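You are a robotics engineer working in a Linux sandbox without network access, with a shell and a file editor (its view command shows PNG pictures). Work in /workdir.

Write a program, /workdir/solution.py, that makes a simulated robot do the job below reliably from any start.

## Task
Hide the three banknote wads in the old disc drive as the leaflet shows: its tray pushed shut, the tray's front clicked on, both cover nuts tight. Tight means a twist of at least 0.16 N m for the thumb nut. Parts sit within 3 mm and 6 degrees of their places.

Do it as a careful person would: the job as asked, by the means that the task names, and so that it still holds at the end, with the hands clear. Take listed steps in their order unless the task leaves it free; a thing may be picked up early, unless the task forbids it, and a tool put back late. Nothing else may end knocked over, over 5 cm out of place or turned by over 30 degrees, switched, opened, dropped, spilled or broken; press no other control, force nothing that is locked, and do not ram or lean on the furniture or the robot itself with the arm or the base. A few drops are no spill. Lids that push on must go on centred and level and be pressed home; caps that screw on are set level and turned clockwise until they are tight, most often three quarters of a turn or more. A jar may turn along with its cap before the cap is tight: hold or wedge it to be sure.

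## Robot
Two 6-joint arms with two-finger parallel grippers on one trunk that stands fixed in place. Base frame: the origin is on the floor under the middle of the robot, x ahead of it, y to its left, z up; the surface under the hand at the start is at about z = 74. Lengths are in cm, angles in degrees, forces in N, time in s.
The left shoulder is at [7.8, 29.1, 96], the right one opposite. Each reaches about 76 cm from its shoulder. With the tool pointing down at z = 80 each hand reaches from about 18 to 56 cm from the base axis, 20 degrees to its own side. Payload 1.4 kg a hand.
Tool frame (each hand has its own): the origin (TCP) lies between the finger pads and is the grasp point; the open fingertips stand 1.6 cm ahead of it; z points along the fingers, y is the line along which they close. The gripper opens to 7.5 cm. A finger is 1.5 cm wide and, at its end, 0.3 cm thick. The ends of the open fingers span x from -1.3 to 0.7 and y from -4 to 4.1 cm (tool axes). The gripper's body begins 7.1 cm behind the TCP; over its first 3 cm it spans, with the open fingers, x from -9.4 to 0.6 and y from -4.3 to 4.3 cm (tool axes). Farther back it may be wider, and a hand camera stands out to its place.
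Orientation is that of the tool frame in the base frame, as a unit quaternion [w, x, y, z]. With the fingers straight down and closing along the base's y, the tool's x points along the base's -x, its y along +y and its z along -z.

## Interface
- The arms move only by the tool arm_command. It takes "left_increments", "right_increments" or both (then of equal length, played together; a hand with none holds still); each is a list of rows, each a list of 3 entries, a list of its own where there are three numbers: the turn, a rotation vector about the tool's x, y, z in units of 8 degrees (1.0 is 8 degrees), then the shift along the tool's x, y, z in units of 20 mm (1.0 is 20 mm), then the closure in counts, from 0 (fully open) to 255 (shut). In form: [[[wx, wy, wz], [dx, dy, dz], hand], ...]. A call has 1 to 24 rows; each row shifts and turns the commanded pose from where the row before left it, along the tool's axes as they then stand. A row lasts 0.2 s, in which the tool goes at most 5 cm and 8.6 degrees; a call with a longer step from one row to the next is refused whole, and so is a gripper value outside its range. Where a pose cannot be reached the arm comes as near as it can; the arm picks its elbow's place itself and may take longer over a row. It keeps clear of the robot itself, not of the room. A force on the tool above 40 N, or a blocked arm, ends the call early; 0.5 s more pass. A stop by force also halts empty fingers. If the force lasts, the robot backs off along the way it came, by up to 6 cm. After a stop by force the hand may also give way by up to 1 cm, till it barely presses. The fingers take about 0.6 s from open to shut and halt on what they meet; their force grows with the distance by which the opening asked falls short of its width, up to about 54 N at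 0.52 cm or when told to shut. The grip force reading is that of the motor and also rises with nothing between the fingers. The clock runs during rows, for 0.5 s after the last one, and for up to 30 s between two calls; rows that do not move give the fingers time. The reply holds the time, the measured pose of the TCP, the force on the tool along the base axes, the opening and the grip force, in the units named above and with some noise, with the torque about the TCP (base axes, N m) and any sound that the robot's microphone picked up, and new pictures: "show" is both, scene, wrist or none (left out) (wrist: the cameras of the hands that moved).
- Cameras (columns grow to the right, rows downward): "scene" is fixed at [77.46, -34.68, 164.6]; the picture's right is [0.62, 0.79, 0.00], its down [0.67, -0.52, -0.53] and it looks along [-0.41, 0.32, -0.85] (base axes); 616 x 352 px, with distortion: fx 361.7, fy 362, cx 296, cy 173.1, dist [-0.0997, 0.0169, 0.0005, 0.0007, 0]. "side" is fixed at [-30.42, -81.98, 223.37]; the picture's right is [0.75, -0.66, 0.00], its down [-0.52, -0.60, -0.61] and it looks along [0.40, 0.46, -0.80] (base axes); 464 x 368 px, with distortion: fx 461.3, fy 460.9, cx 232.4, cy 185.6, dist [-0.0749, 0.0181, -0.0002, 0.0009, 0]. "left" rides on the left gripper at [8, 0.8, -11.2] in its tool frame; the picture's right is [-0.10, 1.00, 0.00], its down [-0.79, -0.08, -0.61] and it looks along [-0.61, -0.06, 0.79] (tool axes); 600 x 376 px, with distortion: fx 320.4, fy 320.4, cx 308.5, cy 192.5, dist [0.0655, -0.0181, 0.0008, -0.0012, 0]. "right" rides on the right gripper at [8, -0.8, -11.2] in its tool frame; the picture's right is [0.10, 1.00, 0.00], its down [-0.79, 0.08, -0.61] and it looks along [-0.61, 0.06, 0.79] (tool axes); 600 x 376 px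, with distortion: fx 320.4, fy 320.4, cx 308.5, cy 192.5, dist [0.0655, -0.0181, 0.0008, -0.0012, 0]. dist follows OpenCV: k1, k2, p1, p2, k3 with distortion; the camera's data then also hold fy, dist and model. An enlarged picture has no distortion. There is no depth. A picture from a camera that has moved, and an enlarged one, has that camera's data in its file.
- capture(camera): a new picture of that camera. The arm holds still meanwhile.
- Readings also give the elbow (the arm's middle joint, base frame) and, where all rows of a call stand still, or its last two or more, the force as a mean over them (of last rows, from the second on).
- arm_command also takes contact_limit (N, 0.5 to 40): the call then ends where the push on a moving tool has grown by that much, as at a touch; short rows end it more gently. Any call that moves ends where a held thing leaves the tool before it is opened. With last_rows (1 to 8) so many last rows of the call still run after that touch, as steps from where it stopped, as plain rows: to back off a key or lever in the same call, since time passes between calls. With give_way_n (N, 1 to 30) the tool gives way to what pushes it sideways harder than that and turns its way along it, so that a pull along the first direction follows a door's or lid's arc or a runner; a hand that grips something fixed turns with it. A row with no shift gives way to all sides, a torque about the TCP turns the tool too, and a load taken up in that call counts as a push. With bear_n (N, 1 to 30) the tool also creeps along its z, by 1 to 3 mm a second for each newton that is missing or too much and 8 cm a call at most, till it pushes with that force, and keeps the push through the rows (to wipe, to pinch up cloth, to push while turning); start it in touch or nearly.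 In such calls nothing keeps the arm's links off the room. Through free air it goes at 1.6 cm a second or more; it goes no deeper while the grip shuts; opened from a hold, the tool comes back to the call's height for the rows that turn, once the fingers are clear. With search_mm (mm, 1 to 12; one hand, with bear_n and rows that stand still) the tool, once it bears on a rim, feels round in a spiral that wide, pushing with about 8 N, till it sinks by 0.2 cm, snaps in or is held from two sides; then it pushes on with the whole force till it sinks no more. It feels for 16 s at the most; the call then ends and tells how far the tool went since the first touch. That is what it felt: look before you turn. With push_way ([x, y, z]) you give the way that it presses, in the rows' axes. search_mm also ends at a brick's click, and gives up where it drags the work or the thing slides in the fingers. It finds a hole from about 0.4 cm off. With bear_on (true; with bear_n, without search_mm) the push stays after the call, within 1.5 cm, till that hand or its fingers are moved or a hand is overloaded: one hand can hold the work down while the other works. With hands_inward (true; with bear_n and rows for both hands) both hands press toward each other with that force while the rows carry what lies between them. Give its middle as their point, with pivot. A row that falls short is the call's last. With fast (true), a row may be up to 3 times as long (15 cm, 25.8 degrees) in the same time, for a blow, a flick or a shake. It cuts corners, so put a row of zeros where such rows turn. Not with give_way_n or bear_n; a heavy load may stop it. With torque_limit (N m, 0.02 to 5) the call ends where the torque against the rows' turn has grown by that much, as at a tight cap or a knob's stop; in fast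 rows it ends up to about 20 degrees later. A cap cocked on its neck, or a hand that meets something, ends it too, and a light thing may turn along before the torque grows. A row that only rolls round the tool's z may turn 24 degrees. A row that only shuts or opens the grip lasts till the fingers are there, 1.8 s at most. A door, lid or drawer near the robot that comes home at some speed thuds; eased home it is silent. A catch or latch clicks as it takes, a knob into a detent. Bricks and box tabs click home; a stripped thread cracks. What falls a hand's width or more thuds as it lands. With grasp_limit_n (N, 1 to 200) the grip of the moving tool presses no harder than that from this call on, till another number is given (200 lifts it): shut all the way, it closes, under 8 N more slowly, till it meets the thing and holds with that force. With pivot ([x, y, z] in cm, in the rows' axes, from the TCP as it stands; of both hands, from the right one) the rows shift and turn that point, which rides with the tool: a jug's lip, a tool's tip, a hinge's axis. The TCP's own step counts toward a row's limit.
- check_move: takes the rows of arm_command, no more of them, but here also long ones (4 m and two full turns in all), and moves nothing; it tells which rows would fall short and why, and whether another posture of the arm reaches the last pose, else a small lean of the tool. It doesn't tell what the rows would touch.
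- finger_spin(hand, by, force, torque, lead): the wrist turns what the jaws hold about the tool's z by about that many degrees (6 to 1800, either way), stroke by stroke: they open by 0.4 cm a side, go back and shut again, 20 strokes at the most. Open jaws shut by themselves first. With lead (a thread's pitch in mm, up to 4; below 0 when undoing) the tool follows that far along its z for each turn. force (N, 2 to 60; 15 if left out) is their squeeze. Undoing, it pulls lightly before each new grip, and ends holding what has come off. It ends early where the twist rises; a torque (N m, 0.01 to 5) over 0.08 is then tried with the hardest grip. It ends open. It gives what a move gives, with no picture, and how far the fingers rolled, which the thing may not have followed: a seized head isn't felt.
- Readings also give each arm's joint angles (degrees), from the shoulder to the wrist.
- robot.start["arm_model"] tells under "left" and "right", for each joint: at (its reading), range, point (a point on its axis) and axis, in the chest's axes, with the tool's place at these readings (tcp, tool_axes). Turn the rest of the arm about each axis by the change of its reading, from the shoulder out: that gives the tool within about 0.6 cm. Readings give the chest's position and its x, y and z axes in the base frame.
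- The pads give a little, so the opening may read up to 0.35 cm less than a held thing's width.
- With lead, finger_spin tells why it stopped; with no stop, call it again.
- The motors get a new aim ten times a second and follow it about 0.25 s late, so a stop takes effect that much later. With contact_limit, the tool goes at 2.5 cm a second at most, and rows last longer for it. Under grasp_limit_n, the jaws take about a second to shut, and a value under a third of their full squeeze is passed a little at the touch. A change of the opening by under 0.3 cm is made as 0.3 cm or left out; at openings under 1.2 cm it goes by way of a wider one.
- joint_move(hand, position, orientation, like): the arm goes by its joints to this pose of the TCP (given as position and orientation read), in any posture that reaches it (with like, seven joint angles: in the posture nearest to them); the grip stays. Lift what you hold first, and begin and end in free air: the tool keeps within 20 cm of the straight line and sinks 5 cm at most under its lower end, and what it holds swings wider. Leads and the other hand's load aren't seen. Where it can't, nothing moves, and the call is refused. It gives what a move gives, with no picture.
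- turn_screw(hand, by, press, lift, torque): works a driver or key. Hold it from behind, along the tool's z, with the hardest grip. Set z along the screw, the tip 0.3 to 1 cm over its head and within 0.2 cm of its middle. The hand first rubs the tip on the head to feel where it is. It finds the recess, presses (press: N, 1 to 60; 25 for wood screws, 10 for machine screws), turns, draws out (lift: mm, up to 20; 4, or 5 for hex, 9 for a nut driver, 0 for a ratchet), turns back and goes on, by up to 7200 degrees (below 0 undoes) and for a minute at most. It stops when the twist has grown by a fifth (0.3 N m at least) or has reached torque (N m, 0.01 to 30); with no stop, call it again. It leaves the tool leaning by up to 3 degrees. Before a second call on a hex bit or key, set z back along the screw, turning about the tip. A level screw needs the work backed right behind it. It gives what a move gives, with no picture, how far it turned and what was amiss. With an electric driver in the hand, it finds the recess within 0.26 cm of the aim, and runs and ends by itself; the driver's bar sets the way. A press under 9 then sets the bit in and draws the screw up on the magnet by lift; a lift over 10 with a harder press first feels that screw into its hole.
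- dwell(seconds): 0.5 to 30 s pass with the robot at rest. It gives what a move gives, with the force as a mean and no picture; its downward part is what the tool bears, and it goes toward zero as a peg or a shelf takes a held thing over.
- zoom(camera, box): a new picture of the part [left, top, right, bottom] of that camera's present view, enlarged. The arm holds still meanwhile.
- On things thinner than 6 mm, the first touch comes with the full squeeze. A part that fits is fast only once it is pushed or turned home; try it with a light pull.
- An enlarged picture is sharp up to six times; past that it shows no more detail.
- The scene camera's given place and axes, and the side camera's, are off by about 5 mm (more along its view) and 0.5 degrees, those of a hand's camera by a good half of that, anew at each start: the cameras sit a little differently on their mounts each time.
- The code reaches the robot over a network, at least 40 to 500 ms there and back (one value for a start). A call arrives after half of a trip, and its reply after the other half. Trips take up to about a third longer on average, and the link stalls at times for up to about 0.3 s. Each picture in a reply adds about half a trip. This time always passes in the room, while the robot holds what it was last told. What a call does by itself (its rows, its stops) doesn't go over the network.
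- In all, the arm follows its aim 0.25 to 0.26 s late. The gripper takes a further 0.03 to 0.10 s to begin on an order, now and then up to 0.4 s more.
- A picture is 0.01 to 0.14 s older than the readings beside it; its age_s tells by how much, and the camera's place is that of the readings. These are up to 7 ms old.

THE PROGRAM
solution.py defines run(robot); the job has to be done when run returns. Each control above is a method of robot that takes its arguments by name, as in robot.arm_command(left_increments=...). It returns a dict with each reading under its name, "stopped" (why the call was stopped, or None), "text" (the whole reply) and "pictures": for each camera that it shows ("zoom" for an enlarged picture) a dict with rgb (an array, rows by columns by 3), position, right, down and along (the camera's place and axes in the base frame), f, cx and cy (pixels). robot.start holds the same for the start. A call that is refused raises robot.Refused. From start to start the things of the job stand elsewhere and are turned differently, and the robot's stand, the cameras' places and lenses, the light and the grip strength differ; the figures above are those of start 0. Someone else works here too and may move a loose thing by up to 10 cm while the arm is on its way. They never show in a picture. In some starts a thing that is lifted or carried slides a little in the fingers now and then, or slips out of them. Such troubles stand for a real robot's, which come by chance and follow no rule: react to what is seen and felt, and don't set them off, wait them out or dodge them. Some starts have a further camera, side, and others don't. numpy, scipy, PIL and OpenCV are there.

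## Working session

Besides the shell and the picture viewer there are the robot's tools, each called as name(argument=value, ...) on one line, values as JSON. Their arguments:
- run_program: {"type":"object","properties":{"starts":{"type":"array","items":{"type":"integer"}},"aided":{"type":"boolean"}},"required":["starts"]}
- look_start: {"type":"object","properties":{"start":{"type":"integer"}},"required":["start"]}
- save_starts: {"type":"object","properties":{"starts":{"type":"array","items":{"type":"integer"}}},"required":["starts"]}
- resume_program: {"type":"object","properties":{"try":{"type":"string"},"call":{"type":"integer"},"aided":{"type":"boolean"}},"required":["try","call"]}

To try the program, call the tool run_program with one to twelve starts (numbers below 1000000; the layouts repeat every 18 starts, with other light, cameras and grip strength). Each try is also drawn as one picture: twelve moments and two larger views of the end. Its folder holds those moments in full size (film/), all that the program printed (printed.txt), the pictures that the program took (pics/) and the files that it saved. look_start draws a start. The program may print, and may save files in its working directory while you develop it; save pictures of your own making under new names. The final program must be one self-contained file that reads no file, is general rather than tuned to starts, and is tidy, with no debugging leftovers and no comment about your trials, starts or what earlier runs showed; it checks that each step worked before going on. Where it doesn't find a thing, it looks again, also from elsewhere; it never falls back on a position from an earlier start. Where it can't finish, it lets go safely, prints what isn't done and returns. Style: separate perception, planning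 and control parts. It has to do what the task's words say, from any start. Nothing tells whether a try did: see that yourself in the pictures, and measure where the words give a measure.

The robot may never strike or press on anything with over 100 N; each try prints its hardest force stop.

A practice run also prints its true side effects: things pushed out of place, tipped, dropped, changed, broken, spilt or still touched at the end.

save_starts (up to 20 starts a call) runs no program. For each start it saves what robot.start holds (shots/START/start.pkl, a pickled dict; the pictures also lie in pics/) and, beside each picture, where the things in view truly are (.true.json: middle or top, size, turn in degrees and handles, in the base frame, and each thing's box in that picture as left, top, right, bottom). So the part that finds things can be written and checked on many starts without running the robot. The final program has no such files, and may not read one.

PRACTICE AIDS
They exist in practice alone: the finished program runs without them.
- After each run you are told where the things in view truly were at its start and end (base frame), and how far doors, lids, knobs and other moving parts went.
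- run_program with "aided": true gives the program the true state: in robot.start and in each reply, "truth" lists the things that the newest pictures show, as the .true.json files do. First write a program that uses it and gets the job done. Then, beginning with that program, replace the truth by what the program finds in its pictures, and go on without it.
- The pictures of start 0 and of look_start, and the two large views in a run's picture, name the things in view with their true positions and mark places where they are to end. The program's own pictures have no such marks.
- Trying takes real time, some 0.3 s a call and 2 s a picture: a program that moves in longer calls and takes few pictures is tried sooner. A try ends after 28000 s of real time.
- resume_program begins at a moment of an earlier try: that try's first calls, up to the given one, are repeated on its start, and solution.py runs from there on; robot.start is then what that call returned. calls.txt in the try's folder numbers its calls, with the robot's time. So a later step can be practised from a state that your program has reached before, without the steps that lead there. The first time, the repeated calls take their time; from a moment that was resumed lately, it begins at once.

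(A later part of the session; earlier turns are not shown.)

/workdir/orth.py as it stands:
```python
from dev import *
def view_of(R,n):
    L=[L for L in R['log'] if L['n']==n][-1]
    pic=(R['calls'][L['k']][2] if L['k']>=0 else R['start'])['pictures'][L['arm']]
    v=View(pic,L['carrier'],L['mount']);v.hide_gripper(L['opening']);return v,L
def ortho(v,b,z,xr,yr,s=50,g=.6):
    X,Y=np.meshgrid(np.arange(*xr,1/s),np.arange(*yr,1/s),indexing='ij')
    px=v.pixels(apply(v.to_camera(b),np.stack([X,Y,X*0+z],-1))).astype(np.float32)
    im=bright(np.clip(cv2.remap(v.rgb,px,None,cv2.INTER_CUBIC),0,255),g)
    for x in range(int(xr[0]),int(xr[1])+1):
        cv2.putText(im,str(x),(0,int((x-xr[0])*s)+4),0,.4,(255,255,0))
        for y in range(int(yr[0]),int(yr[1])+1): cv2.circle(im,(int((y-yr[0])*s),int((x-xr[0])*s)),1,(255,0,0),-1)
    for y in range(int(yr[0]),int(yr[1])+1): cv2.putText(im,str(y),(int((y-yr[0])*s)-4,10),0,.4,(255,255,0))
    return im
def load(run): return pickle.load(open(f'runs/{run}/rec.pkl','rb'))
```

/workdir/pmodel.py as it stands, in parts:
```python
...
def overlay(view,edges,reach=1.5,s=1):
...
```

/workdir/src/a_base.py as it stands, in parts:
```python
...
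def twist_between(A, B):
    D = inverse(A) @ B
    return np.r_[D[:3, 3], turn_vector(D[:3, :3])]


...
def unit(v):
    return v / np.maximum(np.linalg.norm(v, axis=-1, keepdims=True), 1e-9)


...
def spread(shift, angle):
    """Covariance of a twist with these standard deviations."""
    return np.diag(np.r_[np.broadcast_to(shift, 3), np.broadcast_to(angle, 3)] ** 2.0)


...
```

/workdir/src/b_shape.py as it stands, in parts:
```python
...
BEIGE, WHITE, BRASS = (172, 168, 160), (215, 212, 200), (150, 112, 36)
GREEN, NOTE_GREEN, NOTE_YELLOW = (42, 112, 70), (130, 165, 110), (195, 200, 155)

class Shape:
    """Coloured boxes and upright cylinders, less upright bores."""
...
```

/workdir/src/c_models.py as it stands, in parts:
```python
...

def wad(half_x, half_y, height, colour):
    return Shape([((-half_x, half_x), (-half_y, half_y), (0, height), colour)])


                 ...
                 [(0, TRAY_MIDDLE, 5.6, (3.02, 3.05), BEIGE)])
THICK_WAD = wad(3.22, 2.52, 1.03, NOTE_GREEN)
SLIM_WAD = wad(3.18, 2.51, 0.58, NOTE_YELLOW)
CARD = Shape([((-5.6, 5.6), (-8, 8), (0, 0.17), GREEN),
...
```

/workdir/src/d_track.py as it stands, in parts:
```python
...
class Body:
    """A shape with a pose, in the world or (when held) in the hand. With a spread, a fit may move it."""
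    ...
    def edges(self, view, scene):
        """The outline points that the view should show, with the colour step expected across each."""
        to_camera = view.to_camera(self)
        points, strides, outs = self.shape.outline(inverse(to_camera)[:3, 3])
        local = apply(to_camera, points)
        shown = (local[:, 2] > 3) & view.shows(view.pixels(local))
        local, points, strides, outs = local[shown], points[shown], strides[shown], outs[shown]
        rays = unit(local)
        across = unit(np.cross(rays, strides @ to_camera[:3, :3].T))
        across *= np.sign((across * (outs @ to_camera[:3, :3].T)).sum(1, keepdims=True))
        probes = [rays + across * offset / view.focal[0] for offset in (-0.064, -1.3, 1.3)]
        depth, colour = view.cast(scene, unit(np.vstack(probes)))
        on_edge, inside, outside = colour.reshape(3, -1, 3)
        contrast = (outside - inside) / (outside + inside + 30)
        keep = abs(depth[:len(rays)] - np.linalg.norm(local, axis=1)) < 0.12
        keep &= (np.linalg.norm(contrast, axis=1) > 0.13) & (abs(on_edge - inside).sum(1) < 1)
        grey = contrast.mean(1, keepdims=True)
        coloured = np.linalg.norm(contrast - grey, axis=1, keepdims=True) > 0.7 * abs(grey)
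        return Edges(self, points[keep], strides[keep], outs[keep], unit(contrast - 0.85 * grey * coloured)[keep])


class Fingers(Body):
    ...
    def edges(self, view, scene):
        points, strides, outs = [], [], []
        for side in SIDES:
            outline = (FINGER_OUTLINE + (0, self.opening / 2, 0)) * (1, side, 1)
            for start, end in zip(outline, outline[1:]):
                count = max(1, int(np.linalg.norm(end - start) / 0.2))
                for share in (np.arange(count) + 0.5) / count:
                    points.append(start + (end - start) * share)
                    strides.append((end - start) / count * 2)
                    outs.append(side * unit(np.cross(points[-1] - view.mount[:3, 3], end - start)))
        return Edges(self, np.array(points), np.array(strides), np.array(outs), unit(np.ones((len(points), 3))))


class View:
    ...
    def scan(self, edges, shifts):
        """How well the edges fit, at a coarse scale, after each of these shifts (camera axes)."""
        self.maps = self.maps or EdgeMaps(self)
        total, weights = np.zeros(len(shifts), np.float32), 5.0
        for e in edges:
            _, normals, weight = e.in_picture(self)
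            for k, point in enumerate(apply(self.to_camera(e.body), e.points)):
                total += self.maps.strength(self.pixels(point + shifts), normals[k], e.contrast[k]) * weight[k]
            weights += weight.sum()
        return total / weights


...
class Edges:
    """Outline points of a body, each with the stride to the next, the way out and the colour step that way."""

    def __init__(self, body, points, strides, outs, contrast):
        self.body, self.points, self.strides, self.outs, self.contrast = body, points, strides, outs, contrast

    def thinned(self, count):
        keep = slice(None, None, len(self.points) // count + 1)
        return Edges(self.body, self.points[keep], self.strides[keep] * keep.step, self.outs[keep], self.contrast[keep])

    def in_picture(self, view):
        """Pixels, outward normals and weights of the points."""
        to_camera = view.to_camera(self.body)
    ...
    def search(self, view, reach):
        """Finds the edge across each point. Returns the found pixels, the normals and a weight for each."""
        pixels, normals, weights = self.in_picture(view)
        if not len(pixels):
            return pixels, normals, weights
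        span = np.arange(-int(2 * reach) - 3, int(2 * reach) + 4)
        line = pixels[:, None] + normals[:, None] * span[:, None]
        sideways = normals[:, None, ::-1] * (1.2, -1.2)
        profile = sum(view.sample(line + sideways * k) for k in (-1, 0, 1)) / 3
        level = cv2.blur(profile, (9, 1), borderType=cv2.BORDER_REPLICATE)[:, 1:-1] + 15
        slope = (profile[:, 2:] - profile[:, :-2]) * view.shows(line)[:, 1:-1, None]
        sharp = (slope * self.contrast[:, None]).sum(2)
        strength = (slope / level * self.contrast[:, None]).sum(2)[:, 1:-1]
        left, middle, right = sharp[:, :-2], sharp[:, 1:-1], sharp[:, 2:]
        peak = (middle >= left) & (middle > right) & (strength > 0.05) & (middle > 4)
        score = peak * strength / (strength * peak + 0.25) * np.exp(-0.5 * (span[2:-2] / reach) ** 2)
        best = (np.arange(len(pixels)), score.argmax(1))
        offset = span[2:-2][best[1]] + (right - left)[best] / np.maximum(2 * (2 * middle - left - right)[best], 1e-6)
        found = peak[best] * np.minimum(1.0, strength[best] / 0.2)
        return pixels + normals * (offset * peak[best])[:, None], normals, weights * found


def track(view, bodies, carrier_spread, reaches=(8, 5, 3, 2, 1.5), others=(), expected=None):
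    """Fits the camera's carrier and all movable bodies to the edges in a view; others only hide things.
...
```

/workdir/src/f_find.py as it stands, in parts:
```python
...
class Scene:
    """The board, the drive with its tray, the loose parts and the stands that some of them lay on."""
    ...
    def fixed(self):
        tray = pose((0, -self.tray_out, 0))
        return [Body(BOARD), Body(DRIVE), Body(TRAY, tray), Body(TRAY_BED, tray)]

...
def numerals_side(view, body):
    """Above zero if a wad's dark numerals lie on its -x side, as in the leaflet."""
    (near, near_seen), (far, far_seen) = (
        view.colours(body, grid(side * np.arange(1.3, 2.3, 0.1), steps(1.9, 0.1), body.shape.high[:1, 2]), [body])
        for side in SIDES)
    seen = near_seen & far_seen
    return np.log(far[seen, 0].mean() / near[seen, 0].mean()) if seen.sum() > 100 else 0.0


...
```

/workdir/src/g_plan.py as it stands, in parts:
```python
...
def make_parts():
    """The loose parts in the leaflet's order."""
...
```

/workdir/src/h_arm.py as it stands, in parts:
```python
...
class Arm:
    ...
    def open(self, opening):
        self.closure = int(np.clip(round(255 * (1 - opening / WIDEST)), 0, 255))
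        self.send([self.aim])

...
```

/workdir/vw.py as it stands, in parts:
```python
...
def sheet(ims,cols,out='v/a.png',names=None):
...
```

View /workdir/v/a.png

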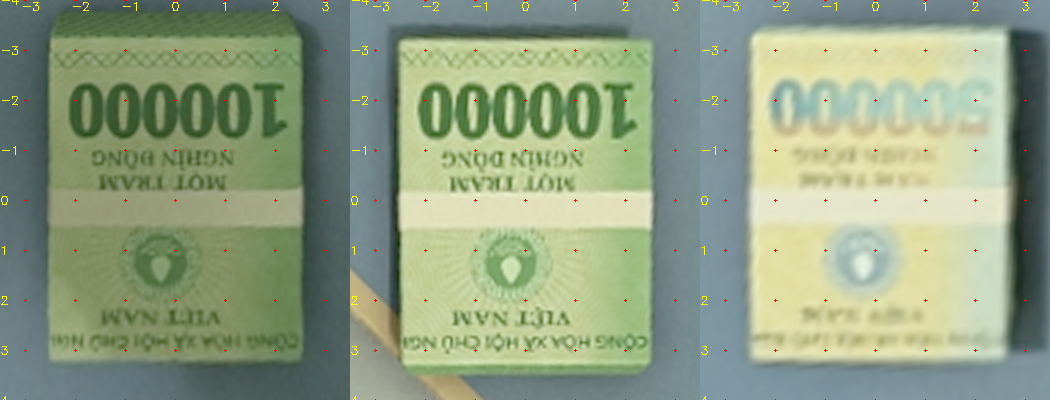

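```bash
cd /workdir && cp -r src old/src_ctx4a && python3 - <<'EOF'
def edit(p,*pairs):
    s=open(p).read()
    for a,b in pairs:
        assert s.count(a)==1,(p,a,s.count(a))
        s=s.replace(a,b)
    open(p,'w').write(s)
edit('src/b_shape.py',("GREEN, NOTE_GREEN, NOTE_YELLOW = (42, 112, 70), (130, 165, 110), (195, 200, 155)","GREEN, NOTE_GREEN, NOTE_YELLOW = (42, 112, 70), (165, 195, 125), (225, 222, 160)"))
edit('src/c_models.py',('''def wad(half_x, half_y, height, colour):
    return Shape([((-half_x, half_x), (-half_y, half_y), (0, height), colour)])
''','''def wad(height, colour):
    """A stack of notes: shaded sides under a brighter top note."""
    x, y = (-3.24, 3.24), (-2.54, 2.54)
    return Shape([(x, y, (0, height - 0.02), np.multiply(colour, (0.62, 0.72, 0.62))), (x, y, (height - 0.02, height), colour)])
'''),("THICK_WAD = wad(3.22, 2.52, 1.03, NOTE_GREEN)\nSLIM_WAD = wad(3.18, 2.51, 0.58, NOTE_YELLOW)","THICK_WAD, SLIM_WAD = wad(1.07, NOTE_GREEN), wad(0.58, NOTE_YELLOW)"))
edit('src/d_track.py',
('''        return Edges(self, points[keep], strides[keep], outs[keep], unit(contrast - 0.85 * grey * coloured)[keep])''',
'''        contrast = unit(np.stack([contrast - 0.85 * grey * coloured, contrast], 1))
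        return Edges(self, points[keep], strides[keep], outs[keep], contrast[keep])'''),
('unit(np.ones((len(points), 3))))','unit(np.ones((len(points), 2, 3))))'),
('normals[k], e.contrast[k])','normals[k], e.contrast[k, 0])'),
('''    """Outline points of a body, each with the stride to the next, the way out and the colour step that way."""''',
'''    """Outline points of a body, each with the stride to the next, the way out and the colour step that way.

    The step is given twice, as one of hue and as a plain one, since shade may turn the brightness round.
    """'''),
('''        sharp = (slope * self.contrast[:, None]).sum(2)
        strength = (slope / level * self.contrast[:, None]).sum(2)[:, 1:-1]
''','''        sharp = (slope @ self.contrast.transpose(0, 2, 1)).max(2)
        strength = (slope / level @ self.contrast.transpose(0, 2, 1)).max(2)[:, 1:-1]
'''))
edit('src/f_find.py',("body.shape.high[:1, 2]","body.shape.high[-1:, 2]"))
EOF
cat > t_hold.py <<'EOF'
from orth import *
R=load(sys.argv[1]);P=make_parts();ims=[]
for n in map(int,sys.argv[2:]):
    v,L=view_of(R,n);S=Scene([]);S.tray_out=L['tray']
    for i,T,h,m,s in L['notes'][:1]:
        b=Body(P[i].shape,T,spread(.15,1.5),held=h);track(v,[b],spread(1e-3,1e-3),others=S.fixed())
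        print(n,'was %.2f now %.2f/%.0f'%(m,b.match,b.seen),twist_between(T,b.pose),(v.carrier@b.pose if h else b.pose)[:3,3]);ims.append(overlay(v,[b],S.fixed(),s=2)[100:500,400:850])
sheet(ims,4)
EOF
python3 t_hold.py 015_start12 8 14 18 20 23 25 39 54
```

```text
8 was 0.93 now 0.95/106 [ 0.03  0.   -0.08  0.05  0.08 -0.  ] [-12.72  21.56   0.03]
14 was 0.95 now 0.94/108 [ 0.08  0.   -0.13 -0.03 -0.39  0.04] [-12.66  21.55  -0.01]
18 was 0.94 now 0.94/74 [ 0.06  0.01 -0.09  0.05 -0.09  0.07] [-12.75  21.47   1.94]
20 was 0.45 now 0.60/70 [ 0.06 -0.04 -0.01  0.35  2.21  0.42] [ 0.17 -4.59  3.59]
23 was 0.35 now 0.81/75 [ 0.05 -0.01 -0.08 -0.07 -0.36  0.07] [ 0.06 -4.5   2.23]
25 was 0.52 now 0.82/75 [ 0.01 -0.01 -0.04  0.03  0.3   0.17] [ 0.16 -4.43  1.09]
39 was 0.49 now 0.83/75 [ 0.03 -0.   -0.07 -0.06  0.04  0.03] [ 0.04 -4.38  1.05]
54 was 0.42 now 0.95/95 [ 0.02  0.   -0.08 -0.17 -0.01 -0.11] [ 0.05 -4.39  0.22]
```

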